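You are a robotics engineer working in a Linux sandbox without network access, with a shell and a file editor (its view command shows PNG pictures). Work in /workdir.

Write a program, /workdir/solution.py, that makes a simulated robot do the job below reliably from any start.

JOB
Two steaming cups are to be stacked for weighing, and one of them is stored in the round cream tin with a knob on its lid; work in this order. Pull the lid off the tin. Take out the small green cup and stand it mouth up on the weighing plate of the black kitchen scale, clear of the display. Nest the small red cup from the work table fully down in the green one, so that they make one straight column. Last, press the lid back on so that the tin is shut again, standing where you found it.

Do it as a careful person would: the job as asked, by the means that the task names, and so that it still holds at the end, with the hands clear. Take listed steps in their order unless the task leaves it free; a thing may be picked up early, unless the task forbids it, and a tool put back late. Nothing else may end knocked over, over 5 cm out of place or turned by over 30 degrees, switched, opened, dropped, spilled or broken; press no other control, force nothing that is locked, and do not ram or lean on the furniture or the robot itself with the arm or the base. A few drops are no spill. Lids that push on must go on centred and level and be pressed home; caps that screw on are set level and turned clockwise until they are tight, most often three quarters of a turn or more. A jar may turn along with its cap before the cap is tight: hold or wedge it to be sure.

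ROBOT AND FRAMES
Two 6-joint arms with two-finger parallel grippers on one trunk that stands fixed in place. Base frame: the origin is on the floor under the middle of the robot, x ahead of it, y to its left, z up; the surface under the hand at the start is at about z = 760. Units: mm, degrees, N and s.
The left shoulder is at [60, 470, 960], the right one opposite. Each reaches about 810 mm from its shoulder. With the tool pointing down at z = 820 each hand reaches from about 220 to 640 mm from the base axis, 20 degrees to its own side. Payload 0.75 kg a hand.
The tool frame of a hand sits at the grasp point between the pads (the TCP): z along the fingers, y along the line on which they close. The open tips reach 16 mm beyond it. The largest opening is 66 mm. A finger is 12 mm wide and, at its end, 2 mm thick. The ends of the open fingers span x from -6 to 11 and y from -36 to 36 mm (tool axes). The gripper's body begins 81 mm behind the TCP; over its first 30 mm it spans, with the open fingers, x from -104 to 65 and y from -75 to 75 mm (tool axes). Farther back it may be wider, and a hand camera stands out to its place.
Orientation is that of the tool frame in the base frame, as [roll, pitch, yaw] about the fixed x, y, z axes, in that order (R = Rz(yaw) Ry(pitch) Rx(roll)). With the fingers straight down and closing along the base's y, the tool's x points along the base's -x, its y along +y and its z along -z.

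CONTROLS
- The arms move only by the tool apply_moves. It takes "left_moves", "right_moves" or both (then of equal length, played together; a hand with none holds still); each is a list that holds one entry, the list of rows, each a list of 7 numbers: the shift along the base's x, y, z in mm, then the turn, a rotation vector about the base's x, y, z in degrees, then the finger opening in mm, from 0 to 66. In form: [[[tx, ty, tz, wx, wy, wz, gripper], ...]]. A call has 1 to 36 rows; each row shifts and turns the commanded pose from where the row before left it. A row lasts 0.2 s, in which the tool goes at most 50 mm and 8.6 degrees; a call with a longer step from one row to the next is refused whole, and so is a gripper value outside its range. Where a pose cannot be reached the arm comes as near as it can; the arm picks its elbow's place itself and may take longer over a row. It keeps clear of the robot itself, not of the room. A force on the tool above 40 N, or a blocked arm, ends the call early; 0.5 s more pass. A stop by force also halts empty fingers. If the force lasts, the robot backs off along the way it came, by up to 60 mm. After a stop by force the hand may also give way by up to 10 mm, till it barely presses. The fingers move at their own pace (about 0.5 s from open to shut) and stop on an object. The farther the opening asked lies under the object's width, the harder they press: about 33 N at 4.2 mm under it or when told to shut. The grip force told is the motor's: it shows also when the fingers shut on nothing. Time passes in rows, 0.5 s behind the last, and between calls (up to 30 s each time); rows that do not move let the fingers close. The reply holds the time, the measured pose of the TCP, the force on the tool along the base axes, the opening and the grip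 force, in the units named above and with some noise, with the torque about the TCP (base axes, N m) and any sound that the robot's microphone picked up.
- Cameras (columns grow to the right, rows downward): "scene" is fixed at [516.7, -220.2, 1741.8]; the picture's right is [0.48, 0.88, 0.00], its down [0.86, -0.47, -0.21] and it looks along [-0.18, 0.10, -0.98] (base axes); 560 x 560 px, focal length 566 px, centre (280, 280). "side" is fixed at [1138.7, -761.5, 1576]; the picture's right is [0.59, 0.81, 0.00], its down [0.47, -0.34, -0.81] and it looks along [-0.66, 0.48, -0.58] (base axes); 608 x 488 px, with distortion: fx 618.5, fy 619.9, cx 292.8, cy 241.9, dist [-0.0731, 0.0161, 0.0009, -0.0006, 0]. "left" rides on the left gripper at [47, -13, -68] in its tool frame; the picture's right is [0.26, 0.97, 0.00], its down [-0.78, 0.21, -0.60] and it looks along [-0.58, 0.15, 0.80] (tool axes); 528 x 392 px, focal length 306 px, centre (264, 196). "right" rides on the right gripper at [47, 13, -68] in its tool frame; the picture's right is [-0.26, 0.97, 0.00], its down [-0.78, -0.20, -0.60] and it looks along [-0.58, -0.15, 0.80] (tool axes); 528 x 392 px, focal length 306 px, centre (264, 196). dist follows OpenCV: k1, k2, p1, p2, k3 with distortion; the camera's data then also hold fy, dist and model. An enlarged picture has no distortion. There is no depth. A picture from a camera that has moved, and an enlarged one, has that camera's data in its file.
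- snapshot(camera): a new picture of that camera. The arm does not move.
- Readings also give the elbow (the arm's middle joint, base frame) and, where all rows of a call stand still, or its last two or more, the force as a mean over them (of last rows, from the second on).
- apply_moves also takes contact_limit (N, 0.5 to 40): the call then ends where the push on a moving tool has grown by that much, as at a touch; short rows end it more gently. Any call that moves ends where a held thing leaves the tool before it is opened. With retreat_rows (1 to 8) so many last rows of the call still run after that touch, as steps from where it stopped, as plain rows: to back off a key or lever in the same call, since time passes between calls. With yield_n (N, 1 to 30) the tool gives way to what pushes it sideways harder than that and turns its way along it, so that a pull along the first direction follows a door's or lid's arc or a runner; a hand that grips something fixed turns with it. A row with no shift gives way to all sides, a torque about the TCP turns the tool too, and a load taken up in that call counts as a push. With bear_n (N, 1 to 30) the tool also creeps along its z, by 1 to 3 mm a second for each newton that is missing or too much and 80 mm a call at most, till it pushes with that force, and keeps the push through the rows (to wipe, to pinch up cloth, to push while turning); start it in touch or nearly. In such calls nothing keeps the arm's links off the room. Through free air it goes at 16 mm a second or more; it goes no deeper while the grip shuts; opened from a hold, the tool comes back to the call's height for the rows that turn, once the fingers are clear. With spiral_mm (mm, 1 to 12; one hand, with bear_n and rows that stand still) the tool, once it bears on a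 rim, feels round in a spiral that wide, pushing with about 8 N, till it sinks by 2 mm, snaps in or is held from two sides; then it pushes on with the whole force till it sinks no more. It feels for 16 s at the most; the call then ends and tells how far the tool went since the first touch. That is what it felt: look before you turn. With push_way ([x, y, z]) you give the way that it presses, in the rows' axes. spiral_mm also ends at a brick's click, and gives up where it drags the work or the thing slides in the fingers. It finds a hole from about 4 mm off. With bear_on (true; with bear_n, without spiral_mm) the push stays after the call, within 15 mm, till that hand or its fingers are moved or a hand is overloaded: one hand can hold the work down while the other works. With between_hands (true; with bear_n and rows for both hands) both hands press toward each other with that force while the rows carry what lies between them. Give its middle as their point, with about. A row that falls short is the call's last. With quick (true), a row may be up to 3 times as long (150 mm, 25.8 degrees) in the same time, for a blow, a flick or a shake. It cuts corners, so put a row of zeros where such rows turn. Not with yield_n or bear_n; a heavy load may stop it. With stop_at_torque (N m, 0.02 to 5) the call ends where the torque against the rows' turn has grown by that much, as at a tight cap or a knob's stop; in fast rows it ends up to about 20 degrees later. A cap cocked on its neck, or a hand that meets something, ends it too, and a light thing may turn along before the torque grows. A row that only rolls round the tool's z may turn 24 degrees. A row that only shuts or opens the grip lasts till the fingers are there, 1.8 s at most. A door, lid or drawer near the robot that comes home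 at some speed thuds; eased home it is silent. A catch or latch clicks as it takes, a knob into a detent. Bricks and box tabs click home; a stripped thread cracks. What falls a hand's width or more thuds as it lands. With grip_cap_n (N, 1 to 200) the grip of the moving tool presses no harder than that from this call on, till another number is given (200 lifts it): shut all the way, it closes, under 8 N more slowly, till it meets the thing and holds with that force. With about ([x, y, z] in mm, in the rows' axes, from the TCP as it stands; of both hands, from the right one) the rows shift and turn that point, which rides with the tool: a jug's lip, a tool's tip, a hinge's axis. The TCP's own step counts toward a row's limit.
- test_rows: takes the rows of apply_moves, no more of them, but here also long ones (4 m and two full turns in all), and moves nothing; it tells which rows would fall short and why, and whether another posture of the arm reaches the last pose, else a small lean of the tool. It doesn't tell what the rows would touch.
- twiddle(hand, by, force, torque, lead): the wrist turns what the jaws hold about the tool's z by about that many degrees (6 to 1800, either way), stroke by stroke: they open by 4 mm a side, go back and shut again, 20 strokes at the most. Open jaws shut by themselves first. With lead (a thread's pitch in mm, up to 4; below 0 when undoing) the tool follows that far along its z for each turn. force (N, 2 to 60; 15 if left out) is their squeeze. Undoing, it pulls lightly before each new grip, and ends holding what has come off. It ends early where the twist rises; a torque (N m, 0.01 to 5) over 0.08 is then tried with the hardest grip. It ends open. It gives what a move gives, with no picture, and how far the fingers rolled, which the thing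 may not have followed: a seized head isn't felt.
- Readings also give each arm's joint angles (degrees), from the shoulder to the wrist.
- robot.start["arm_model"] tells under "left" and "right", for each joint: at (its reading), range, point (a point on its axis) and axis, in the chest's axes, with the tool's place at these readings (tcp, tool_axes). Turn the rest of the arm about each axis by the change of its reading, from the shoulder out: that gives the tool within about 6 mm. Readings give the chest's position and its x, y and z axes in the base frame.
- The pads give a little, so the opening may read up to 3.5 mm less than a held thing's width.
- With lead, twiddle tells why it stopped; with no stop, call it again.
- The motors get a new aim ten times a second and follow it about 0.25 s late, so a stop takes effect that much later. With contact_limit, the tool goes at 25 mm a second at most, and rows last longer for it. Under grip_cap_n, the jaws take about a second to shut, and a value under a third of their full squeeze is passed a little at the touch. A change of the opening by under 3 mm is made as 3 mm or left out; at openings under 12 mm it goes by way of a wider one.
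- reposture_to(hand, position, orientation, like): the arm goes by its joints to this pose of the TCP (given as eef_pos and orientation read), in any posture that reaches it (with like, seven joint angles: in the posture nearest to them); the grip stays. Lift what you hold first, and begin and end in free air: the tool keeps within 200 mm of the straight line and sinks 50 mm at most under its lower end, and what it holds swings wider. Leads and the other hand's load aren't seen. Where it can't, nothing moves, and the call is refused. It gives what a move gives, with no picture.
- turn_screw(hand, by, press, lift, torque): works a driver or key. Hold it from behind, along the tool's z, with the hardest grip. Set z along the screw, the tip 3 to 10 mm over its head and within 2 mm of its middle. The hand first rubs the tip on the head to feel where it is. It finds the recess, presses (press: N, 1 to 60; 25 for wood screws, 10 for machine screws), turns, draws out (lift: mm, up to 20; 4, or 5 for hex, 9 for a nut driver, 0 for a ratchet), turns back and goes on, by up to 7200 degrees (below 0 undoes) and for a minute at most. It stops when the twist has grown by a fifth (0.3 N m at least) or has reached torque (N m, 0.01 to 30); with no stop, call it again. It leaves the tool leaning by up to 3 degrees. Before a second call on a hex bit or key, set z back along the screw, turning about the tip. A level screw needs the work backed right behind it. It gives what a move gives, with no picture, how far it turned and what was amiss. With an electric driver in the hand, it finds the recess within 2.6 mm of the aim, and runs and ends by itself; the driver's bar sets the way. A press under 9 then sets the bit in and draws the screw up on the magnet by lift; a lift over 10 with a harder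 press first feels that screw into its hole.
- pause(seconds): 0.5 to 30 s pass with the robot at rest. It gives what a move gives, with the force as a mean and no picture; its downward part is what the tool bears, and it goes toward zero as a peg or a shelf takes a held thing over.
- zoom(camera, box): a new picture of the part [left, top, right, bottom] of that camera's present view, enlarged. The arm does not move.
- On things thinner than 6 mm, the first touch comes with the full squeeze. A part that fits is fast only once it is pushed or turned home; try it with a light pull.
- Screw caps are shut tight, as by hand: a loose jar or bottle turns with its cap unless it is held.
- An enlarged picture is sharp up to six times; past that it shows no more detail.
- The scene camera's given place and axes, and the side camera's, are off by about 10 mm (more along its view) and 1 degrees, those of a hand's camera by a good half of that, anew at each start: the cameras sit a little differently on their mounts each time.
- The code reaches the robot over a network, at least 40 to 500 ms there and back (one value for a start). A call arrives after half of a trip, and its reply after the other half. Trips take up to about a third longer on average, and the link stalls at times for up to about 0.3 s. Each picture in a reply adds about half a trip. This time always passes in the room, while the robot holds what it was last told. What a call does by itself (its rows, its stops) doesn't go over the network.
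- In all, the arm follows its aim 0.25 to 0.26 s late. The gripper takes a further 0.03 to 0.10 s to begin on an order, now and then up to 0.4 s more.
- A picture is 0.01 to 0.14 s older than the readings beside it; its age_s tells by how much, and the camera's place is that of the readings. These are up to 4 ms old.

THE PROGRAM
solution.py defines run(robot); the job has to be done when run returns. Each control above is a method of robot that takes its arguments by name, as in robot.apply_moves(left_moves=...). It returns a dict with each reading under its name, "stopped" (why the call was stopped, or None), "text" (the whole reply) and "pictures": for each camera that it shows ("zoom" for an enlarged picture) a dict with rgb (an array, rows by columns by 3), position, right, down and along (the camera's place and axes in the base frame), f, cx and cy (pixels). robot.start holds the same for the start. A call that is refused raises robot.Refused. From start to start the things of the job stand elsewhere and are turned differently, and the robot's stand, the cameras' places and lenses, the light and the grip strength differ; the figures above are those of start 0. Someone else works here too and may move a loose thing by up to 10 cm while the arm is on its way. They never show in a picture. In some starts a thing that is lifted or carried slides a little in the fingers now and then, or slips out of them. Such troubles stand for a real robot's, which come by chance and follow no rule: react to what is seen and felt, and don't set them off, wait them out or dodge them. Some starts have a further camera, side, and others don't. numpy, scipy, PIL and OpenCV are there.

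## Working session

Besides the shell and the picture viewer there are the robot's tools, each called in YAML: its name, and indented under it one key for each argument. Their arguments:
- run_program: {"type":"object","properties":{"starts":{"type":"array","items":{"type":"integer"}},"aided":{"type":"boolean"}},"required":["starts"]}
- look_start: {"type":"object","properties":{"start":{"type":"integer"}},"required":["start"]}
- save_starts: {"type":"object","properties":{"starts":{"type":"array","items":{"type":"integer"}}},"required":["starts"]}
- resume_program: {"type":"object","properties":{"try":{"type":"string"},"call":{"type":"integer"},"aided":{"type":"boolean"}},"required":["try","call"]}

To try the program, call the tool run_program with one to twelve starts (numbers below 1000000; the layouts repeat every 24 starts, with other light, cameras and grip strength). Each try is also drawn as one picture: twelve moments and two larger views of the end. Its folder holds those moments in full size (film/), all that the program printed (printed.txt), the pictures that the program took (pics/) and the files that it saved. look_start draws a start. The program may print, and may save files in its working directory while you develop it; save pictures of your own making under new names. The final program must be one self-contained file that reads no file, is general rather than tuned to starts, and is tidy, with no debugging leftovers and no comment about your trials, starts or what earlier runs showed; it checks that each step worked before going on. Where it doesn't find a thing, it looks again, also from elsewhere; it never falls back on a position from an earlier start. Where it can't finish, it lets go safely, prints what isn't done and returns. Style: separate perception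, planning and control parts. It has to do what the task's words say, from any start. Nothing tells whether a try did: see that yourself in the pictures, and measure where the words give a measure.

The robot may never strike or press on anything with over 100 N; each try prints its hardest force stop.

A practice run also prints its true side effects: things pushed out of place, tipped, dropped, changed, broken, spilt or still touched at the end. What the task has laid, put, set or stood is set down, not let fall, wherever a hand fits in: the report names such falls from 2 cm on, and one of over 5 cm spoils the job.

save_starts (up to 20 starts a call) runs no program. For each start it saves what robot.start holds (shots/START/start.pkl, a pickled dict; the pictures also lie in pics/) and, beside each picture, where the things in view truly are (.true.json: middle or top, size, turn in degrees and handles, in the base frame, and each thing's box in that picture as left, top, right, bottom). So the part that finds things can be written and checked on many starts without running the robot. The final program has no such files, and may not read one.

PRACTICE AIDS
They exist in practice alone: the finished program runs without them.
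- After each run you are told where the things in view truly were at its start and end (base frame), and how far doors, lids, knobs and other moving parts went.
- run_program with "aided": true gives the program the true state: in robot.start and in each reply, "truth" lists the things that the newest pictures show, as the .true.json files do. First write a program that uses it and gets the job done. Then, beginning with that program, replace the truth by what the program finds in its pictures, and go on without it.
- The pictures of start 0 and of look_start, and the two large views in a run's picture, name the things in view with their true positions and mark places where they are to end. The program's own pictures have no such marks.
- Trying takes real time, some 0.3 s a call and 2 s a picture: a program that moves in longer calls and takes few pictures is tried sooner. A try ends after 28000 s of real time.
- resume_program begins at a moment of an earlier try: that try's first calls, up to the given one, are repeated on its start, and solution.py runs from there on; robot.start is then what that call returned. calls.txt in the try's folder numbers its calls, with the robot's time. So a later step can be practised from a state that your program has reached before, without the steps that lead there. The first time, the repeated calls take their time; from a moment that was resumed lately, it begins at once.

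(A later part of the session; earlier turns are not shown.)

```bash
cd /workdir && cat src/d1_plan.py src/d2_arm.py src/e_hand.py
```

```text
# ------------------------------------------------------------------ planning

class Kinematics:
    """Forward and inverse kinematics of one arm, from the robot's own model of it."""

    def __init__(self, model, chest):
        self.joints = [i for i, axis in enumerate(model["axis"]) if np.linalg.norm(axis) > 0.5]
        self.zero = np.array(model["at"])[self.joints]
        self.points = np.array(model["point"])[self.joints] + chest
        self.axes = unit(np.array(model["axis"])[self.joints])
        self.tcp = np.array(model["tcp"]) + chest
        self.tool = Rotation.from_matrix(np.array(model["tool_axes"]).T).as_matrix()
        self.shoulder = self.points[1]

    def forward(self, q):
        rotation, shift, axes, points = np.eye(3), np.zeros(3), [], []
        for axis, point, angle in zip(self.axes, self.points, q - self.zero):
            axes.append(rotation @ axis)
            points.append(rotation @ point + shift)
            step = turn(axis * angle)
            shift = shift + rotation @ (point - step @ point)
            rotation = rotation @ step
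        position, axes = rotation @ self.tcp + shift, np.array(axes)
        jacobian = np.vstack([np.cross(axes, position - np.array(points)).T, axes.T])
        return position, rotation @ self.tool, jacobian

    def inverse(self, position, rotation, q):
        q = np.array(q, float)
        for _ in range(25):
            at, facing, jacobian = self.forward(q)
            error = np.r_[position - at, cv2.Rodrigues(rotation @ facing.T)[0].ravel()]
            step = np.degrees(np.linalg.solve(jacobian, error))
            q += step / max(1.0, np.abs(step).max() / 12)
            if np.abs(step).max() < 2e-3:
                break
        return q

    def heading(self, point):
        away = np.asarray(point)[:2] - self.shoulder[:2]
        return turn(UP * np.degrees(np.arctan2(away[1], away[0])))

    def facing(self, point, lean=0.0, spin=0.0):
        """Tool orientation at a point: closing across the arm, leaning outward, spun about its axis."""
        return self.heading(point) @ turn([0, -lean, 0]) @ turn(UP * spin) @ TOOL_DOWN

    def strain(self, position, rotation):
        """Below 1 where the arm holds the pose well, neither stretched nor with a straight wrist."""
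        wrist = position - WRIST * rotation[:, 2]
        reach, height = apart(wrist, self.shoulder), wrist[2] - self.shoulder[2]
        span = np.hypot(reach, height)
        pitch = np.arccos(min(span / (2 * LINK), 1)) - np.arctan2(height, reach)
        bend = rotation[:, 2] @ self.heading(wrist) @ [-np.sin(pitch), 0, -np.cos(pitch)]
        return max(1 + (span - EASY_REACH) / 90, 1 + (0.27 - bend) / 0.3, 1 + (200 - reach) / 60, 0)

    def within_reach(self, position, rotation):
        """The position, drawn toward the shoulder if the stretched arm would fall short of it."""
        wrist = position - WRIST * rotation[:, 2] - self.shoulder
        spare = np.sqrt(max(FULL_REACH ** 2 - wrist[2] ** 2, 0)) - np.linalg.norm(wrist[:2])
        return position + min(spare, 0) * unit(wrist * FLAT)


class Pinch:
    """A hold on a cup's wall, with one finger inside the cup and one outside."""

    OPENING = 20.0

    def __init__(self, kin, cup, spin, side, tilt):
        around = kin.heading(cup) @ turn(UP * spin)
        self.side, self.tilt = side, tilt
        self.outward = side * around[:, 1]
        self.rotation = around @ turn([-side * tilt, 0, 0]) @ TOOL_DOWN
        self.inset = 0.0

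    def pose(self, cup, depth, back=0.0):
        """The tool's pose with the fingertips depth below the rim, drawn back along the fingers."""
        radius = CUP_RADIUS - self.inset - depth * np.tan(np.radians(CUP_SLOPE))
        tips, leaning = radius * self.outward - depth * UP, tilt_to(cup.rest_axis)
        return cup.centre + leaning @ (tips - self.rotation @ (FINGERTIP + back * UP)), leaning @ self.rotation

    def held(self, depth):
        """The centre and axis in the tool frame of a cup that has settled against the pads."""
        axis = turn([-self.side * CUP_SLOPE, 0, 0]) @ -UP
        across = turn([-self.side * CUP_SLOPE, 0, 0]) @ [0, -self.side * (CUP_RADIUS - 2.5), 0]
        return FINGERTIP - UP * depth / np.cos(np.radians(CUP_SLOPE)) + across, axis


HOVER = 35.0
SPINS = (0, 20, -20, 40, -40, 60, -60, 85, -85)
GRIPPER = np.array([[x, y, -81] for x in range(-104, 66, 28) for y in range(-75, 76, 25)] + [[70, 0, -68]]
                   + [[x * depth, y * half, z] for x in (-1, 1) for y in (-1, 1)
                      for depth, half, z in ((6, 12, 8), (12, 20, -5), (18, 31, -27), (28, 37, -52))])


def pose_cost(kin, pose, things, own):
    """Below 1 where the arm reaches a pose well and the gripper stays clear of the table and of
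    the things, but for those that stand at the place own."""
    position, rotation = pose
    points = position + GRIPPER @ rotation.T
    overlap = TABLE + 6 - points[:, 2].min()
    for name, place in things.items():
        if apart(place, own) > RADII[name]:
            inside = np.minimum(RADII[name] - apart(points, place), place[2] - points[:, 2])
            overlap = max(overlap, inside.max() + 10)
    twist = np.abs(turn_vector(kin.facing(position).T @ rotation)[2])
    return max(kin.strain(position, rotation) * 0.97, 0.6) + 0.0003 * twist + (overlap > 0) * (0.5 + overlap / 20)


def standing_cost(kin, pose, things, own):
    """The cost of a pose and of hovering over it."""
    return max(pose_cost(kin, pose, things, own), 0.97 * kin.strain(pose[0] + HOVER * UP, pose[1]))


def plan_pinch(kin, cup, things, target=None):
    """The best pinch on a cup, as (cost, pinch); with a target, it also has to stand the cup there.
    In the tin the fingers stand upright at the widest gap; elsewhere they lie along the cup's wall."""
    from_tin = (cup.centre - things["tin"]) * FLAT
    in_tin = np.linalg.norm(from_tin) < TIN_RADIUS
    plans = []
    for side in (1, -1):
        onward = 0.0 if target is None else min(
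            standing_cost(kin, Pinch(kin, target, spin, side, CUP_SLOPE).pose(Fit(target), 14), things, target)
            for spin in SPINS)
        for tilt in (0,) if in_tin else (CUP_SLOPE, 28, 34, 0):
            for spin in SPINS:
                pinch = Pinch(kin, cup.centre, spin, side, tilt)
                if in_tin:
                    toward_wall = from_tin @ pinch.outward
                    pinch.inset = float(np.clip(7.5 + 0.5 * toward_wall, 0, 7.5))
                    take = pose_cost(kin, pinch.pose(cup, -HOVER), things, cup.centre) + max(toward_wall - 6, 0)
                    dislike = 0.03 * toward_wall
                else:
                    pose = pinch.pose(cup, 10)
                    take = standing_cost(kin, pose, things, cup.centre)
                    dislike = 0.1 * (tilt != CUP_SLOPE) + abs(tilt - CUP_SLOPE) / 80 + 0.3 * pose[1][2, 2]
                cost = max(take, onward)
                plans.append((100 * max(cost - 1, 0) + take + 0.3 * onward + dislike, cost, pinch))
    return min(plans, key=lambda plan: plan[0])[1:]


def plan_knob_hold(kin, lid, things):
    """The tool rotation for the lid's knob: along the lid's axis, or as near to that as the arm gets."""
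    if lid.tilt < 6:
        return kin.facing(lid.centre)
    hinge = unit(np.cross(UP, lid.axis))
    level = [np.array([np.cross(across, -UP), across, -UP]).T for across in (hinge, -hinge)]
    options = [(turn(hinge * (lid.tilt - short)) @ rotation, short) for rotation in level for short in (0, 10, 20, 30)]
    return min(options, key=lambda option: pose_cost(kin, (lid.centre, option[0]), things, lid.centre)
               + option[1] / 100)[0]


def plan_turn_over(kin, cup, things):
    """For a cup that lies mouth down: two leaning tool rotations, one to grip it across its foot
    and one, with the other side of the hand down, that lays it on its side."""
    def best(leans, spin, point):
        options = [(kin.heading(point) @ turn(UP * swing) @ turn([0, -lean, 0]) @ turn(UP * spin) @ TOOL_DOWN, lean)
                   for swing in range(-120, 121, 15) for lean in leans]
        return min(options, key=lambda option: pose_cost(kin, (point, option[0]), things, point) - option[1] / 100)

    grip, lean = best((35, 40, 45), 0, cup.centre + 24 * UP)
    return grip, best((85 - lean,), 180, cup.centre + 42 * UP)[0]


def lies_on_table(lid):
    return lid.centre[2] < TABLE + LID_HEIGHT + 9 and lid.tilt < 6


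def in_workspace(place):
    return 150 < place[0] < 700 and abs(place[1]) < 650


def least_lean(kin, point, back=0.0):
    """The tool pose that points at a point from a distance, leaning outward no more than it must."""
    for lean in range(0, 41, 5):
        rotation = kin.facing(point, lean)
        position = point - rotation @ (back * UP)
        if np.linalg.norm(position - WRIST * rotation[:, 2] - kin.shoulder) < EASY_REACH - 15:
            break
    return position, rotation
# ------------------------------------------------------------------- control

class JointLag:
    """Each joint trails its command by an offset plus a friction band in the direction
    of travel. A Kalman filter keeps track of both."""

    def __init__(self, kin):
        self.kin = kin
        self.state = np.r_[np.zeros(6), np.ones(6)]
        self.cov = np.diag(np.r_[np.full(6, 0.7), 0.5, 0.15, 0.3, 0.5, 0.5, 0.5] ** 2)

    def design(self, q, way):
        position, rotation, _ = self.kin.forward(q)
        reach = np.linalg.norm((position - 0.7 * WRIST * rotation[:, 2] - self.kin.shoulder)[:2])
        band = np.array([0.14, 0.25 + 0.0018 * reach, 0.42, 0.08, 0.15, 0.1])
        return np.hstack([np.eye(6), np.diag(band * way)])

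    def expected(self, q, way):
        return self.design(q, way) @ self.state

    def loosen(self, spread):
        self.cov[:6, :6] += np.eye(6) * spread ** 2

    def update(self, q, way, lag):
        moving = way != 0
        to_joints = np.degrees(np.linalg.inv(self.kin.forward(q)[2]))
        noise = to_joints @ np.diag(np.r_[np.full(3, 0.7), np.radians(np.full(3, 0.2))] ** 2) @ to_joints.T
        design, noise = self.design(q, way)[moving], noise[np.ix_(moving, moving)]
        gain = self.cov @ design.T @ np.linalg.inv(design @ self.cov @ design.T + noise)
        self.state += gain @ np.clip(lag[moving] - design @ self.state, -3, 3)
        self.state = np.r_[np.clip(self.state[:6], -5, 5), np.clip(self.state[6:], 0.3, 2.0)]
        self.cov -= gain @ design @ self.cov


class Arm:
    """Moves one arm along straight lines, making up for the lag of its joints and for the
    skew by which the tool's true orientation differs from its readings."""

    STILL = np.array([0.03, 0.06, 0.1, 0.15, 0.15, 0.15])

    def __init__(self, robot, side):
        self.robot, self.side = robot, side
        start = robot.start
        self.kin = Kinematics(start["arm_model"][side], np.array(start["chest position"]))
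        self.lag = JointLag(self.kin)
        self.skew = np.zeros(3)
        self.snapped = False
        self.read(start)
        self.opening = OPEN
        self.aim, self.q_aim = self.reading, self.q.copy()

    def read(self, reply):
        side = self.side
        self.reading = (np.array(reply[side + "_eef_pos"], float),
                        Rotation.from_euler("xyz", reply[side + "_orientation"], degrees=True).as_matrix())
        self.width = reply[side + "_width"]
        self.force = np.array(reply.get(side + "_mean force", reply[side + "_contact_force"]))
        self.q = self.kin.inverse(*self.reading, np.array(reply[side + "_joint angles"])[self.kin.joints])
        self.stopped = reply["stopped"]
        for sound in re.findall(r"\b(snap|pop)\b", reply["text"].partition("heard")[2]):
            self.snapped = sound == "snap"
        self.position, self.rotation = self.true_pose(*self.reading)

    def true_pose(self, position, rotation):
        fix = turn(self.kin.heading(position) @ self.skew)
        lever = WRIST * (rotation[:, 2] + UP)
        return position + fix @ lever - lever, fix @ rotation

    def read_pose(self, position, rotation):
        fix = turn(self.kin.heading(position) @ self.skew)
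        lever = WRIST * (fix.T @ rotation[:, 2] + UP)
        return position - fix @ lever + lever, fix.T @ rotation

    def command(self, aims, rest=2, **options):
        """Sends joint aims as rows, split where a step would be too long."""
        rows = []
        for q in aims:
            position, rotation, _ = self.kin.forward(q)
            shift, spin = position - self.aim[0], turn_vector(rotation @ self.aim[1].T)
            parts = int(max(np.linalg.norm(shift) / 48, np.linalg.norm(spin) / 8.3)) + 1
            rows += [[*map(float, np.r_[shift, spin] / parts), float(self.opening)]] * parts
            self.aim, self.q_aim = (position, rotation), q
        rows += [[0.0] * 6 + [float(self.opening)]] * rest
        for first in range(0, len(rows), 36):
            self.read(self.robot.apply_moves(**{self.side + "_moves": [rows[first:first + 36]]}, **options))
            if self.stopped:
                self.aim, self.q_aim = self.reading, self.q.copy()
                self.lag.loosen(0.7)
                raise Setback(self.stopped)

    def follow(self, poses, learn=True):
        """Takes the tool through the poses, one a row."""
        q, aim, reached, way, aims = self.q, self.q_aim, self.q.copy(), np.zeros(6), []
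        for pose in poses:
            position, rotation = self.read_pose(*pose)
            q = self.kin.inverse(self.kin.within_reach(position, rotation), rotation, q)
            going = np.abs(q - reached) > self.STILL
            way = np.where(going, np.sign(q - reached), way)
            reached = np.where(going, q, reached)
            aim = np.where(going, q + self.lag.expected(q, way), aim)
            aims.append(aim)
        self.lag.loosen(0.03 + 0.01 * np.abs(q - self.q).max())
        self.command(aims)
        if learn and way.any():
            self.lag.update(self.q, way, self.q_aim - self.q)

    def move(self, position, rotation, step=30, learn=True):
        """A straight move, in which the tool turns evenly as seen from the shoulder."""
        heading = self.kin.heading
        begin = heading(self.position).T @ self.rotation
        spin = turn_vector(heading(position).T @ rotation @ begin.T)
        shift = position - self.position
        count = int(max(np.linalg.norm(shift) / step, np.linalg.norm(spin) / 7)) + 1
        self.follow([(self.position + shift * t, heading(self.position + shift * t) @ turn(spin * t) @ begin)
                     for t in np.arange(1, count + 1) / count], learn)

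    def settle(self, position, rotation, step=30, tolerance=1.2):
        """Moves to a pose in free air and corrects what is left."""
        for _ in range(3):
            self.move(position, rotation, step)
            if np.linalg.norm(self.position - position) < tolerance:
                break

    def push(self, depth):
        """Lowers the command by depth, and tells how far the tool has followed."""
        height = self.position[2]
        step = np.linalg.solve(self.kin.forward(self.q)[2], [0, 0, -depth, 0, 0, 0])
        self.command([self.q_aim + np.degrees(step)])
        return height - self.position[2]

    def touch_down(self, position, rotation, above, below):
        """Lowers the tool from above a pose till it rests on something, no farther than below it."""
        self.move(position + above * UP, rotation, step=6, learn=False)
        while self.push(4) > 1.5:
            if self.position[2] < position[2] - below:
                raise Setback("the hand finds nothing to set its load on")
        return self.position[2] - position[2]

    def press_home(self):
        """Bears down on what the tool rests on: firmly, and harder till it is heard to snap in."""
        with suppress(Setback):
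            for _ in range(12):
                if self.force[2] < (0.6 if self.snapped else 1) * LID_PRESS:
                    self.push(2.5)

    def relax(self):
        """Takes the strain out of the joints, so that the tool stays put when it is freed."""
        self.command([self.q + self.lag.expected(self.q, np.zeros(6))], rest=1)

    def grip(self, opening, force=200):
        self.opening = opening
        self.command([], grip_cap_n=force)


class Load:
    """A held thing: its centre and axis in the tool frame, and where it may be set down."""

    def __init__(self, name, offset, axis, refuge):
        self.name, self.offset, self.axis, self.refuge = name, offset, axis, refuge


class Hand(Arm):
    """An arm with its camera and the thing that it holds."""

    SAFE_HEIGHT = TABLE + 175
    UNKNOWN_SKEW, MOST_SKEW = 4.0, 9.0

    def __init__(self, robot, side):
        super().__init__(robot, side)
        self.picture = robot.start["pictures"][side]
        self.mount = Mount(self.picture, self.position, self.rotation)
        self.mount.add(self.picture, self.width)
        self.skew_spread, self.skew_seen_at = self.UNKNOWN_SKEW, self.position
        self.load = None

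    def travel(self, position, rotation):
        """Moves the empty hand over everything on the table."""
        if apart(position, self.position) > 70:
            if self.position[2] < self.SAFE_HEIGHT - 5:
                self.move(at_height(self.position, self.SAFE_HEIGHT), self.rotation)
            if position[2] < self.SAFE_HEIGHT:
                self.move(at_height(position, self.SAFE_HEIGHT), rotation, step=45)
        self.move(position, rotation, step=45)

    def stand_aside(self):
        place = np.array([300, np.sign(self.kin.shoulder[1]) * 480, 1080])
        if np.linalg.norm(place - self.position) > 30:
            self.travel(place, self.kin.facing(place))

    def look(self):
        self.picture = self.robot.snapshot(camera=self.side)["pictures"][self.side]

    def calibrate(self):
        """Shows the camera the open fingers against changing ground, till their outline is clear."""
        position, rotation = self.position, self.rotation
        for spin in (-35, 35, 70, -70):
            if self.mount.pictures >= (3 if self.mount.measured else 13):
                break
            self.move(position, rotation @ turn(UP * spin))
            self.look()
            self.mount.add(self.picture, self.width)
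        if rotation is not self.rotation:
            self.move(position, rotation)

    def view(self, past_load=True):
        view = self.mount.view(self.picture, self.position, self.rotation, self.width)
        if self.load and past_load:
            view.hide(self.load_points())
        return view

    def skew_doubt(self):
        return min(self.skew_spread + 0.008 * np.linalg.norm(self.position - self.skew_seen_at), self.UNKNOWN_SKEW)

    def learn_skew(self, name, fit):
        """A thing that stands upright tells the skew; its fit is corrected along with the tool's pose."""
        doubt = self.skew_doubt()
        error = self.kin.heading(self.position).T @ turn_vector(tilt_to(UP, fit.axis))
        if np.linalg.norm(self.skew + error) < self.MOST_SKEW:
            gain = doubt ** 2 / (doubt ** 2 + AXIS_ERROR[name] ** 2)
            offset, axis = self.in_tool(fit)
            self.skew = self.skew + gain * error
            self.skew_spread, self.skew_seen_at = doubt * np.sqrt(1 - gain), self.position
            self.position, self.rotation = self.true_pose(*self.reading)
            fit.centre, fit.axis = self.position + self.rotation @ offset, self.rotation @ axis
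        return fit

    def in_tool(self, fit):
        return self.rotation.T @ (fit.centre - self.position), self.rotation.T @ fit.axis

    def measure(self, name, guess, spread):
        """The pose of a round thing near the guess in the last picture, or None."""
        fit = best_fit(self.view(), name, [guess], spread, 8, self.skew_doubt() + 1.5)
        return fit and self.learn_skew(name, fit)

    def find(self, name, place):
        """Looks for a thing at a place and anywhere else in the camera's view."""
        self.look()
        fit = find_pose(self.view(), name, place, self.skew_doubt() + 1.5)
        return fit and self.learn_skew(name, fit)

    def home_in(self, name, fit, pose_at, tolerance=1.5):
        """Goes to the pose that a thing's place calls for, measuring that place anew as it goes."""
        for _ in range(5):
            self.move(*pose_at(fit), step=20)
            self.look()
            fit = self.measure(name, Fit(fit.centre, fit.rest_axis), 9)
            if fit is None:
                raise Setback(f"{NAMES[name]} is not where it was seen")
            if np.linalg.norm(self.position - pose_at(fit)[0]) < tolerance:
                break
        return fit

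    def vantage(self, name, centre, pose, share):
        """The pose, shifted as little as it takes to show a share of a thing's rim past the load."""
        view = self.view()
        rim = centre + RADII[name] * CIRCLE
        for radius in range(0, 121, 15):
            for shift in radius * CIRCLE[::10]:
                as_now = (rim - pose[0] - shift) @ pose[1] @ self.rotation.T + self.position
                if view.shows(view.project(as_now)).mean() > share and self.kin.strain(pose[0] + shift, pose[1]) < 1.05:
                    return pose[0] + shift, pose[1]
        return pose

    def load_pose(self):
        return self.position + self.rotation @ self.load.offset, self.rotation @ self.load.axis

    def load_points(self):
        return body_points(self.load.name, *self.load_pose())

    def inspect_load(self):
        """Makes sure that the load is still held, and measures how it sits between the pads."""
        load = self.load
        if self.width < LEAST_WIDTH[load.name]:
            raise Setback(f"{NAMES[load.name]} is not in the fingers")
        self.look()
        view, guess = self.view(False), Fit(*self.load_pose())
        pinned = self.rotation[:, 1] * (load.name in CUPS)
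        near, wide = (fit_shape(view, load.name, guess, spread, spread, spread, pinned) for spread in (4, 14))
        fit = wide if wide.agree > near.agree + 0.1 else near
        if fit.agree > 0.45:
            load.offset, load.axis = self.in_tool(fit)

    def pose_for(self, centre, rotation, axis=UP):
        """The tool pose, near the rotation, that brings the load to a centre and an axis."""
        rotation = tilt_to(axis, rotation @ self.load.axis) @ rotation
        return centre - rotation @ self.load.offset, rotation

    def release(self):
        """Eases the fingers off the load, draws them back and opens them."""
        self.relax()
        self.load = None
        self.grip(min(self.width + 12, OPEN))
        self.move(self.position - 30 * self.rotation[:, 2], self.rotation, step=10)
        self.grip(OPEN)
```

```bash
cd /workdir && cat src/f_job.py; cat dev/dbg.py; cat dev/d.sh dev/sumr.py dev/ed.py
```

```text
class Job:
    """The four steps. Each call of a step looks whether its result holds, and acts if it does not."""

    STEPS = {"open_tin": "pull the lid off the tin",
             "place_green": "stand the green cup on the weighing plate",
             "nest_red": "nest the red cup in the green one",
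             "shut_tin": "press the lid back on the tin"}
    LOOKOUTS = [(x, y) for x in (330, 500) for y in (-420, -170, 80, 330)]
    CLEARANCE = 20.0
    ROUNDS = 30

    def __init__(self, robot):
        self.robot = robot
        self.hands = [Hand(robot, "right"), Hand(robot, "left")]
        self.cameras = [camera for camera in ("scene", "side") if camera in robot.start["pictures"]]
        self.places = {}
        self.plate = None
        self.done = set()

    # -- finding things

    def nearest_hand(self, place):
        return min(self.hands, key=lambda hand: apart(place, hand.kin.shoulder))

    def look_at(self, hand, place, distance=150.0):
        """Points an empty hand's camera at a place, with the other hand out of the way."""
        for other in self.hands:
            if other is not hand:
                other.stand_aside()
        short = place - 0.3 * distance * hand.kin.heading(place)[:, 0]
        hand.travel(*least_lean(hand.kin, short, distance))
        hand.calibrate()

    def views(self):
        """Views of the table: from the fixed cameras, then from the hands at place after place."""
        for camera in self.cameras:
            for hand in self.hands:
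                hand.stand_aside()
            yield View(self.robot.snapshot(camera=camera)["pictures"][camera])
        for x, y in self.LOOKOUTS:
            hand = self.nearest_hand([x, y, 0])
            self.look_at(hand, np.array([x, y, TABLE]), 300)
            hand.look()
            yield hand.view()

    def guesses(self, name):
        if name in self.places:
            yield self.places[name]
        for view in self.views():
            for height in HEIGHTS[name]:
                yield from (place for place in find_round(view, name, height, 1) if in_workspace(place))

    def locate(self, name, hand_for):
        """Finds a thing with the camera of the hand that hand_for names for its place."""
        for place in self.guesses(name):
            for _ in range(2):
                hand = hand_for(place)
                self.look_at(hand, place)
                fit = hand.find(name, place)
                if fit is None or hand is hand_for(fit.centre) and apart(fit.centre, place) < 50:
                    break
                place = fit.centre
            if fit:
                self.places[name] = fit.centre
                return hand, fit
        raise Setback(f"{NAMES[name]} is not to be found")

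    def locate_tin(self, hand, guess):
        """Measures the open tin's mouth from close by."""
        self.look_at(hand, guess, 70)
        mouth = hand.find("tin", guess)
        if mouth is None:
            raise Setback("the tin is not where it was seen")
        self.places["tin"] = mouth.centre
        return mouth.centre

    def survey_plate(self, name, cup):
        """Reckons the middle of the weighing plate from a measured cup, in a view that shows both."""
        for view in self.views():
            scale = find_scale(view)
            if scale:
                seen = [place for place in find_round(view, name, cup[2]) if apart(place, cup) < 55]
                self.plate = scale.plate + ((cup - seen[0]) * FLAT if seen else 0)
                return
        raise Setback("the scale is not to be found")

    def find_spot(self, hand, name, near, suits):
        """A bare place on the table that suits, as near to a point as may be, for a thing to stand on."""
        radius = RADII[name] + 15
        for shift in ([0, 0, 0], [110, 0, 0], [-80, 0, 0], [0, -150, 0], [0, 150, 0]):
            self.look_at(hand, at_height(near, TABLE) + shift, 300)
            hand.look()
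            spots, room = free_spots(hand.view(), radius)
            keep = np.ones(len(spots), bool)
            for other, place in self.places.items():
                keep &= apart(spots, place) > radius + RADII[other] + 20
            spots, room = spots[keep] + SIZES[name] * UP, room[keep]
            for spot in spots[np.argsort(apart(spots, near) - 2 * np.minimum(room, radius + 25))]:
                if suits(spot):
                    return spot
        raise Setback("there is no free place on the table")

    def lid_spot(self, hand):
        """A place for the lid, beside the tin on the hand's own side."""
        near = self.places["tin"] + [0, np.sign(hand.kin.shoulder[1]) * 150, 0]
        return self.find_spot(hand, "lid", near,
                              lambda spot: hand.kin.strain(spot + 110 * UP, hand.kin.facing(spot)) < 0.7)

    def cup_spot(self, hand, name):
        """A place where one hand can stand a cup for the other to take."""
        def suits(spot):
            return all(apart(spot, each.kin.shoulder) < (STANDING_REACH if each is hand else TAKING_REACH)
                       for each in self.hands)
        return self.find_spot(hand, name, np.array([self.places[name][0] - 170, 0, 0]), suits)

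    # -- handling things

    def holder(self, name):
        """The hand that holds the thing, if any; whatever else is held is set down."""
        for hand in self.hands:
            if hand.load and hand.load.name != name:
                self.set_down(hand)
        return next((hand for hand in self.hands if hand.load), None)

    def others(self, name):
        return {other: place for other, place in self.places.items() if other != name}

    def take_lid(self, hand, lid, refuge):
        rotation = plan_knob_hold(hand.kin, lid, self.others("lid"))

        def above(height):
            return lambda fit: (fit.centre - rotation @ [FINGERTIP[0], 0, height], rotation)

        hand.move(*above(90)(lid))
        lid = hand.home_in("lid", lid, above(40), 4)
        hand.grip(45)
        lid = hand.home_in("lid", lid, above(6))
        hand.relax()
        hand.grip(0)
        hand.load = Load("lid", *hand.in_tool(lid), refuge)
        hand.move(hand.position + 30 * UP, hand.rotation, step=6)
        hand.inspect_load()

    def take_cup(self, hand, name, target, refuge):
        """Pinches a cup so that it can be stood on the target."""
        cup = self.locate(name, lambda _: hand)[1]
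        if cup.tilt > LYING:
            raise Setback(f"{NAMES[name]} has fallen over")
        mouth = hand.measure("tin", Fit(at_height(cup.centre, TABLE + TIN_HEIGHT)), 35)
        if mouth:
            self.locate_tin(hand, mouth.centre)
            cup = hand.measure(name, cup, 12) or cup
        pinch = plan_pinch(hand.kin, cup, self.others(name), target)[1]
        nested = name == "red" and apart(cup.centre, self.places["green"]) < 25
        depth = NEST_STEP - 4 if nested else PINCH_DEPTH[name]
        hand.travel(*pinch.pose(cup, 0, 70))
        hand.grip(pinch.OPENING)
        cup = hand.home_in(name, cup, lambda fit: pinch.pose(fit, 0, 9))
        hand.move(*pinch.pose(cup, 1), step=4)
        hand.move(*pinch.pose(cup, depth), step=4)
        hand.relax()
        hand.grip(0, PINCH_FORCE)
        hand.load = Load(name, *pinch.held(depth), cup.centre if refuge is None else refuge)
        hand.move(hand.position + 30 * UP, hand.rotation, step=8)
        hand.inspect_load()

    def fetch_cup(self, name, cup, target, leeway):
        """Takes up a cup that is to go to the target, or to within leeway of it, and returns the hand.
        Where no hand can do both, the cup is stood where both reach it instead."""
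        others = self.others(name)
        for short in range(0, leeway + 1, 5):
            stands = [target + short * unit((hand.kin.shoulder - target) * FLAT) for hand in self.hands]
            costs = [plan_pinch(hand.kin, cup, others, stand)[0] for hand, stand in zip(self.hands, stands)]
            if min(costs) < 1:
                hand, stand = self.hands[np.argmin(costs)], stands[np.argmin(costs)]
                self.take_cup(hand, name, stand, stand if name == "green" else None)
                return hand
        hand = min(self.hands, key=lambda hand: plan_pinch(hand.kin, cup, others)[0])
        spot = self.cup_spot(hand, name)
        self.take_cup(hand, name, spot, spot)
        self.set_down(hand)
        return None

    def standing_cup(self, name):
        """Finds a cup; one that has fallen over is first set on its foot again."""
        for _ in range(4):
            hand, cup = self.locate(name, self.nearest_hand)
            if cup.tilt < LYING:
                return cup
            if cup.tilt < 120:
                self.tip_upright(hand, cup)
            else:
                self.turn_over(hand, name, cup)
        raise Setback(f"{NAMES[name]} does not stand up")

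    def tip_upright(self, hand, cup):
        """Tips a cup that lies on its side onto its foot, by a push at the top of its rim."""
        mouth = unit(cup.axis * FLAT)
        top = cup.centre + CUP_RADIUS * unit(UP - cup.axis * cup.axis[2])
        rotation = least_lean(hand.kin, top, 10)[1]
        tin = self.places["tin"]
        hand.grip(0, PINCH_FORCE)
        for ahead, height, step in ((22, 40, 30), (22, -10, 8), (-26, -10, 4), (-26, 40, 10)):
            tips = top + ahead * mouth + height * UP
            if apart(top, tin) < TIN_RADIUS:
                tips -= max(apart(tips, tin) - TIN_RADIUS + 22, 0) * unit((tips - tin) * FLAT)
            hand.move(tips - rotation @ FINGERTIP, rotation, step)
        hand.grip(OPEN)

    def turn_over(self, hand, name, cup):
        """Lays a cup that is mouth down on its side."""
        grip, lay = plan_turn_over(hand.kin, cup, self.others(name))

        def across(back):
            return lambda fit: (fit.centre + 17 * UP - grip @ [FINGERTIP[0], 0, 8 + back], grip)

        hand.travel(*across(90)(cup))
        cup = hand.home_in(name, cup, across(35), 2)
        hand.settle(*across(0)(cup), step=8)
        hand.relax()
        hand.grip(0, PINCH_FORCE)
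        offset, axis = hand.in_tool(cup)
        hand.move(hand.position + 70 * UP, grip, step=10)
        hand.move(hand.position, lay)
        low = cup.centre + (CUP_RADIUS + 6) * UP
        hand.settle(low - lay @ offset, lay, step=8)
        hand.release()

    def stance(self, hand, centre):
        """The best tool rotation with which to hold the load upright at a place."""
        poses = [hand.pose_for(centre, hand.kin.facing(centre, spin=spin)) for spin in SPINS]
        return min(poses, key=lambda pose: standing_cost(hand.kin, pose, self.others(hand.load.name), centre))[1]

    def carry(self, hand, centre, rotation):
        """Brings the load to a place in the air, no higher than the things on the way call for."""
        name = hand.load.name
        way = np.linspace(hand.load_pose()[0], centre, 40)
        ground = np.full(len(way), TABLE + SCALE_HEIGHT)
        for other, place in self.others(name).items():
            ground = np.maximum(ground, place[2] * (apart(way, place) < RADII[name] + RADII[other] + 25))
        ground = self.CLEARANCE + np.minimum(np.maximum.accumulate(ground), np.maximum.accumulate(ground[::-1])[::-1])
        rise = ground[0] - hand.load_points()[:, 2].min()
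        if rise > 4:
            hand.move(hand.position + rise * UP, hand.rotation, step=15)
        steps = np.diff(ground)
        for at in [*(np.flatnonzero(steps > 0) + 1), *np.flatnonzero(steps < 0)]:
            hand.move(*hand.pose_for(at_height(way[at], ground[at] + SIZES[name]), rotation), step=22)
        hand.move(*hand.pose_for(at_height(centre, max(ground[-1] + SIZES[name], centre[2])), rotation), step=22)
        hand.inspect_load()

    def set_down(self, hand):
        name, centre = hand.load.name, hand.load.refuge
        rotation = self.stance(hand, centre)
        self.carry(hand, centre + 25 * UP, rotation)
        hand.move(*hand.pose_for(centre + 25 * UP, rotation), step=15)
        hand.touch_down(*hand.pose_for(centre, rotation), 12, 28)
        self.places[name] = hand.load_pose()[0]
        hand.release()

    def lower_into_green(self, hand):
        """Nests the held red cup in the green one, measured anew on the way. Tells whether it sits right."""
        green = self.places["green"]
        rotation = self.stance(hand, green + NEST_STEP * UP)

        def over(place, height):
            return hand.pose_for(place + height * UP, rotation)

        lookout = hand.vantage("green", green, over(green, 49), 0.55)
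        self.carry(hand, lookout[0] + lookout[1] @ hand.load.offset, rotation)
        fit = hand.find("green", green)
        if fit is None or apart(fit.centre, self.plate) > OFF_CENTRE + 12:
            self.done.discard("place_green")
            raise Setback("the green cup is not where it was stood")
        green = hand.home_in("green", fit, lambda fit: hand.vantage(
            "green", fit.centre, over(fit.centre, 44), 0.4), 5).centre
        self.places["green"] = green
        hand.move(*over(green, 38), step=12)
        hand.inspect_load()
        hand.settle(*over(green, 24), step=8)
        hand.touch_down(*over(green, NEST_STEP), 4, 10)
        hand.release()
        hand.look()
        red = fit_shape(hand.view(), "red", Fit(green + NEST_STEP * UP), 12, 10, 8)
        self.places["red"] = red.centre
        print("NEST", red.centre - green, "%.1f" % red.tilt)
        return red.agree > 0.5 and red.tilt < 4 and abs(red.centre[2] - green[2] - NEST_STEP) < 4.5

    def seat_lid(self, hand):
        """Hooks the tilted lid over the tin's near wall, draws it up to that wall, which
        centres the two on each other, then levels it and presses it home."""
        tin = self.places["tin"]
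        heading, rotation = hand.kin.heading(tin), hand.kin.facing(tin)

        def lid_at(tilt, shift, height):
            leaning = heading @ turn([0, -tilt, 0])
            hook = tin + heading @ [shift - TIN_RADIUS, 0, height]
            return hand.pose_for(hook + leaning @ [TIN_RADIUS, 0, LID_HEIGHT], rotation, leaning[:, 2])

        self.carry(hand, tin + heading @ [-15, 0, LID_HEIGHT + 25], rotation)
        hand.settle(*lid_at(12, -9, 8), step=12)
        hand.move(*lid_at(12, -9, -6), step=5)
        hand.move(*lid_at(12, 4, -6), step=4, learn=False)
        hand.follow([lid_at(tilt, 4, -6) for tilt in (10, 8, 6, 4, 2, 0)], learn=False)
        position, rotation = lid_at(0, 3, -LID_OVERLAP)
        hand.touch_down(position, rotation, 3, 9)
        hand.press_home()
        self.places["lid"] = hand.load_pose()[0]
        hand.release()

    # -- the steps

    def open_tin(self):
        hand = self.holder("lid")
        if hand is None:
            hand, lid = self.locate("lid", self.nearest_hand)
            if lies_on_table(lid):
                return True
            self.note_tin(lid)
            spot = self.lid_spot(hand)
            lid = self.locate("lid", lambda _: hand)[1]
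            self.note_tin(lid)
            self.take_lid(hand, lid, spot)
        self.set_down(hand)
        return False

    def note_tin(self, lid):
        """The shut tin, with the green cup in it, stands under its lid."""
        if "tin" not in self.places or lid.tilt < 2:
            self.places["tin"] = lid.centre - UP * (LID_HEIGHT - LID_OVERLAP)
            self.places["green"] = at_height(lid.centre, TABLE + CUP_HEIGHT)

    def place_green(self):
        hand = self.holder("green")
        if hand is None:
            cup = self.standing_cup("green")
            self.survey_plate("green", cup.centre)
            if apart(cup.centre, self.plate) < OFF_CENTRE and cup.tilt < 6:
                return True
            hand = self.fetch_cup("green", cup, self.plate + CUP_HEIGHT * UP, 15)
        if hand:
            self.set_down(hand)
        return False

    def nest_red(self):
        hand = self.holder("red")
        if hand is None:
            hand = self.fetch_cup("red", self.standing_cup("red"), self.places["green"] + NEST_STEP * UP, 0)
        return hand is not None and self.lower_into_green(hand)

    def shut_tin(self):
        hand = self.holder("lid")
        if hand is None:
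            hand, lid = self.locate("lid", self.nearest_hand)
            shut = self.places["tin"] + UP * (LID_HEIGHT - LID_OVERLAP)
            print("SHUT", lid.centre - shut, "%.1f" % lid.tilt)
            if hand.snapped and abs(lid.centre[2] - shut[2]) < 3.5 and lid.tilt < 2.5:
                return True
            if not lies_on_table(lid):
                spot = self.lid_spot(hand)
                self.take_lid(hand, self.locate("lid", lambda _: hand)[1], spot)
                self.set_down(hand)
                return False
            hand, tin = self.locate("tin", self.nearest_hand)
            tin = self.locate_tin(hand, tin.centre)
            spot = lid.centre if apart(lid.centre, tin) > TIN_RADIUS + LID_RADIUS + 20 else self.lid_spot(hand)
            self.take_lid(hand, self.locate("lid", lambda _: hand)[1], spot)
        self.seat_lid(hand)
        return False

    def recover(self):
        """Backs off after a setback, keeping hold of whatever is still held."""
        for hand in self.hands:
            hand.skew_spread = hand.UNKNOWN_SKEW
            with suppress(Setback):
                if hand.opening != OPEN:
                    hand.move(hand.position + 15 * UP, hand.rotation, step=8)
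            if hand.load and hand.width < LEAST_WIDTH[hand.load.name]:
                self.places[hand.load.name] = at_height(hand.load_pose()[0], TABLE + SIZES[hand.load.name])
                hand.load = None
            with suppress(Setback):
                if hand.load:
                    hand.inspect_load()
                elif hand.opening != OPEN:
                    hand.release()

    def pending(self):
        return [step for step in self.STEPS if step not in self.done]

    def work(self):
        for _ in range(self.ROUNDS):
            if not self.pending():
                break
            step = self.pending()[0]
            try:
                if getattr(self, step)():
                    self.done.add(step)
            except Setback as setback:
                print("Trying again:", setback)
                self.recover()
        self.finish()
        return [self.STEPS[step] for step in self.pending()]

    def finish(self):
        """Sets down what is still held and takes the hands clear."""
        for _ in range(3):
            try:
                self.holder(None)
                for hand in self.hands:
                    hand.stand_aside()
                return
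            except Setback:
                self.recover()


def run(robot):
    undone = Job(robot).work()
    print("Not done: " + "; ".join(undone) if undone else "The job is done.")

import pickle as _pk, traceback as _tb, time as _time
np.set_printoptions(precision=1, suppress=True, linewidth=200)
_LOG=[]; _MV=[]; _T={'truth':None,'clock':0,'tag':'','n':0}
def _tr(names=('steaming cup','lid','sample tin','kitchen scale')):
    if not _T['truth']: return ''
    return ' '.join('%s%s%s'%(t['name'][-3:],np.array(t['centre']).astype(int).tolist(),('/%d'%t['tilt'] if t.get('tilt') else '')) for t in _T['truth'] if t['name'] in names).replace(', ',',')
class _Robot:
    def __init__(s,r): s.r=r; s.start=r.start
    def apply_moves(s,**k):
        o=s.r.apply_moves(**k); _T['clock']=o['clock']; _T['n']+=1
        if o['stopped']: print('  !!',_T['n'],o['stopped'][:90])
        sd='left' if 'left_moves' in k else 'right'; _MV.append((_T['n'],_T['tag'],sd,o[sd+'_eef_pos'],o[sd+'_orientation'],o[sd+'_contact_force'],o[sd+'_width'],o['stopped'],o['text'] if o['stopped'] or 'sound' in o['text'].lower() or 'hear' in o['text'].lower() else None))
        if 'heard' in o['text']: print('  heard',_T['n'],o['text'].partition('heard')[2])
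        return o
    def snapshot(s,**k):
        o=s.r.snapshot(**k); _T['truth']=o.get('truth'); _T['n']+=1
        if k['camera'] in('scene','side'): _LOG.append(dict(n=_T['n'],tag=_T['tag'],cam=k['camera'],pic=o['pictures'][k['camera']],truth=_T['truth']))
        return o
    def __getattr__(s,n): return getattr(s.r,n)
def _wrap(cls,name,after=None,tag=False):
    f=getattr(cls,name)
    def g(self,*a,**k):
        if tag: old=_T['tag']; _T['tag']=name; print('%s#%d t=%.0f %s'%('' if name in Job.STEPS else ' ',_T['n'],_T['clock'],name),*[x for x in a if isinstance(x,str)],*[x.side for x in a if isinstance(x,Hand)])
        try: r=f(self,*a,**k)
        finally:
            if tag: _T['tag']=old
        if after: after(self,r,*a,**k)
        return r
    setattr(cls,name,g)
def _look(h,r):
    _LOG.append(dict(n=_T['n'],tag=_T['tag'],cam=h.side,pic=h.picture,pos=h.position,rot=h.rotation,width=h.width,mount=(h.mount.position,h.mount.axes,h.mount.measured),load=h.load and (h.load.name,h.load.offset,h.load.axis),truth=_T['truth']))
_wrap(Hand,'look',_look)
_fs=fit_shape
def fit_shape(view,name,guess,*a,**k):
    f=_fs(view,name,guess,*a,**k)
    if f.agree>0.4: print('     fit #%d'%_T['n'],name,f.centre,'d',f.centre-guess.centre,'ax',np.degrees(f.axis[:2]),'/%.0f'%f.tilt,'%.2f %.2f'%(f.seen,f.agree),'BAD' if f.agree<0.5 else '')
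    return f
_fsc=find_scale
def find_scale(view):
    s=_fsc(view)
    print('     scale #%d'%_T['n'],s and (s.plate,'ag %.2f'%s.agree))
    return s
_wrap(Hand,'inspect_load',lambda h,r: print('   load',h.load.offset,np.degrees(np.arcsin(h.load.axis[:2])),'w %.1f'%h.width,_tr()))
_wrap(Arm,'touch_down',lambda h,r,*a: print('   gap %.1f'%r,'F',h.force))
_wrap(Job,'locate',lambda j,r,*a: print('   at',r[1].centre,'/%.1f'%r[1].tilt,r[0].side,'skew',r[0].skew,'' if r[0].mount.measured else 'UNMOUNTED',_tr()),True)
_wrap(Job,'find_spot',lambda j,r,*a: print('   spot',r),True)
for _n in list(Job.STEPS)+['take_lid','take_cup','set_down','seat_lid','locate_tin','recover','tip_upright','turn_over','lower_into_green']:
    if hasattr(Job,_n): _wrap(Job,_n,None,True)
_wrap(Job,'survey_plate',lambda j,r,*a: print('   plate',j.plate,_tr()),True)
_wrap(Arm,'press_home',lambda h,r,*a: print('   pressed',h.force,h.position,h.snapped))
_run=run
def run(robot):
    import sys,io
    real=sys.stdout; sys.stdout=buf=io.StringIO()
    try: _run(_Robot(robot))
    except Exception: print('CRASH',_tb.format_exc())
    finally:
        sys.stdout=real
        for e in _LOG: e['pic']=dict(e['pic'])
        _pk.dump(_LOG,open('log.pkl','wb')); _pk.dump(_MV,open('mv.pkl','wb')); open('dbg.txt','w').write(buf.getvalue())
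    print(' | '.join(l[:90].replace('Trying again: ','') for l in dict.fromkeys(buf.getvalue().split('\n')) if l.startswith(('Trying','CRASH','Not done','The job')))[:400])
# usage: d.sh RUN START FROM_PATTERN LINES
f=/workdir/runs/$1_start$2/dbg.txt
n=$(grep -n -m1 -E "$3" $f | cut -d: -f1)
sed -n "$((n-${5:-0})),$((n+${4:-30}))p" $f | cut -c1-175
import sys,re,pickle,glob,numpy as np
for d in sorted(glob.glob(f'/workdir/runs/{sys.argv[1]}_start*'),key=lambda d:int(d.split('start')[-1])):
    try: t=open(d+'/dbg.txt').read(); L=pickle.load(open(d+'/log.pkl','rb'))
    except Exception: continue
    cups=[[x for x in e['truth'] if x['name']=='steaming cup'] for e in L if e['truth']]
    cups=[c for c in cups if len(c)==2 and abs(c[0]['centre'][0]-c[1]['centre'][0])<20 and abs(c[0]['centre'][1]-c[1]['centre'][1])<20]
    c=cups[-1] if cups else []
    print(d.split('/')[-1],[(x['centre'],x['tilt']) for x in c],[l for l in t.split('\n') if l.startswith('NEST')][-1:],[l for l in t.split('\n') if l.startswith('SHUT')][-1:],re.findall(r'gap (\S+)',t),re.findall(r'pressed \[.*?(\S+)\]',t))
def sub(f,a,b,n=1):
    f='/workdir/'+f; s=open(f).read(); assert a in s,(f,a); open(f,'w').write(s.replace(a,b) if n==0 else s.replace(a,b,n))
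def between(f,a,b,new):
    f='/workdir/'+f; s=open(f).read(); i=s.index(a); j=s.index(b,i+1) if b else len(s); open(f,'w').write(s[:i]+new+s[j:])
```

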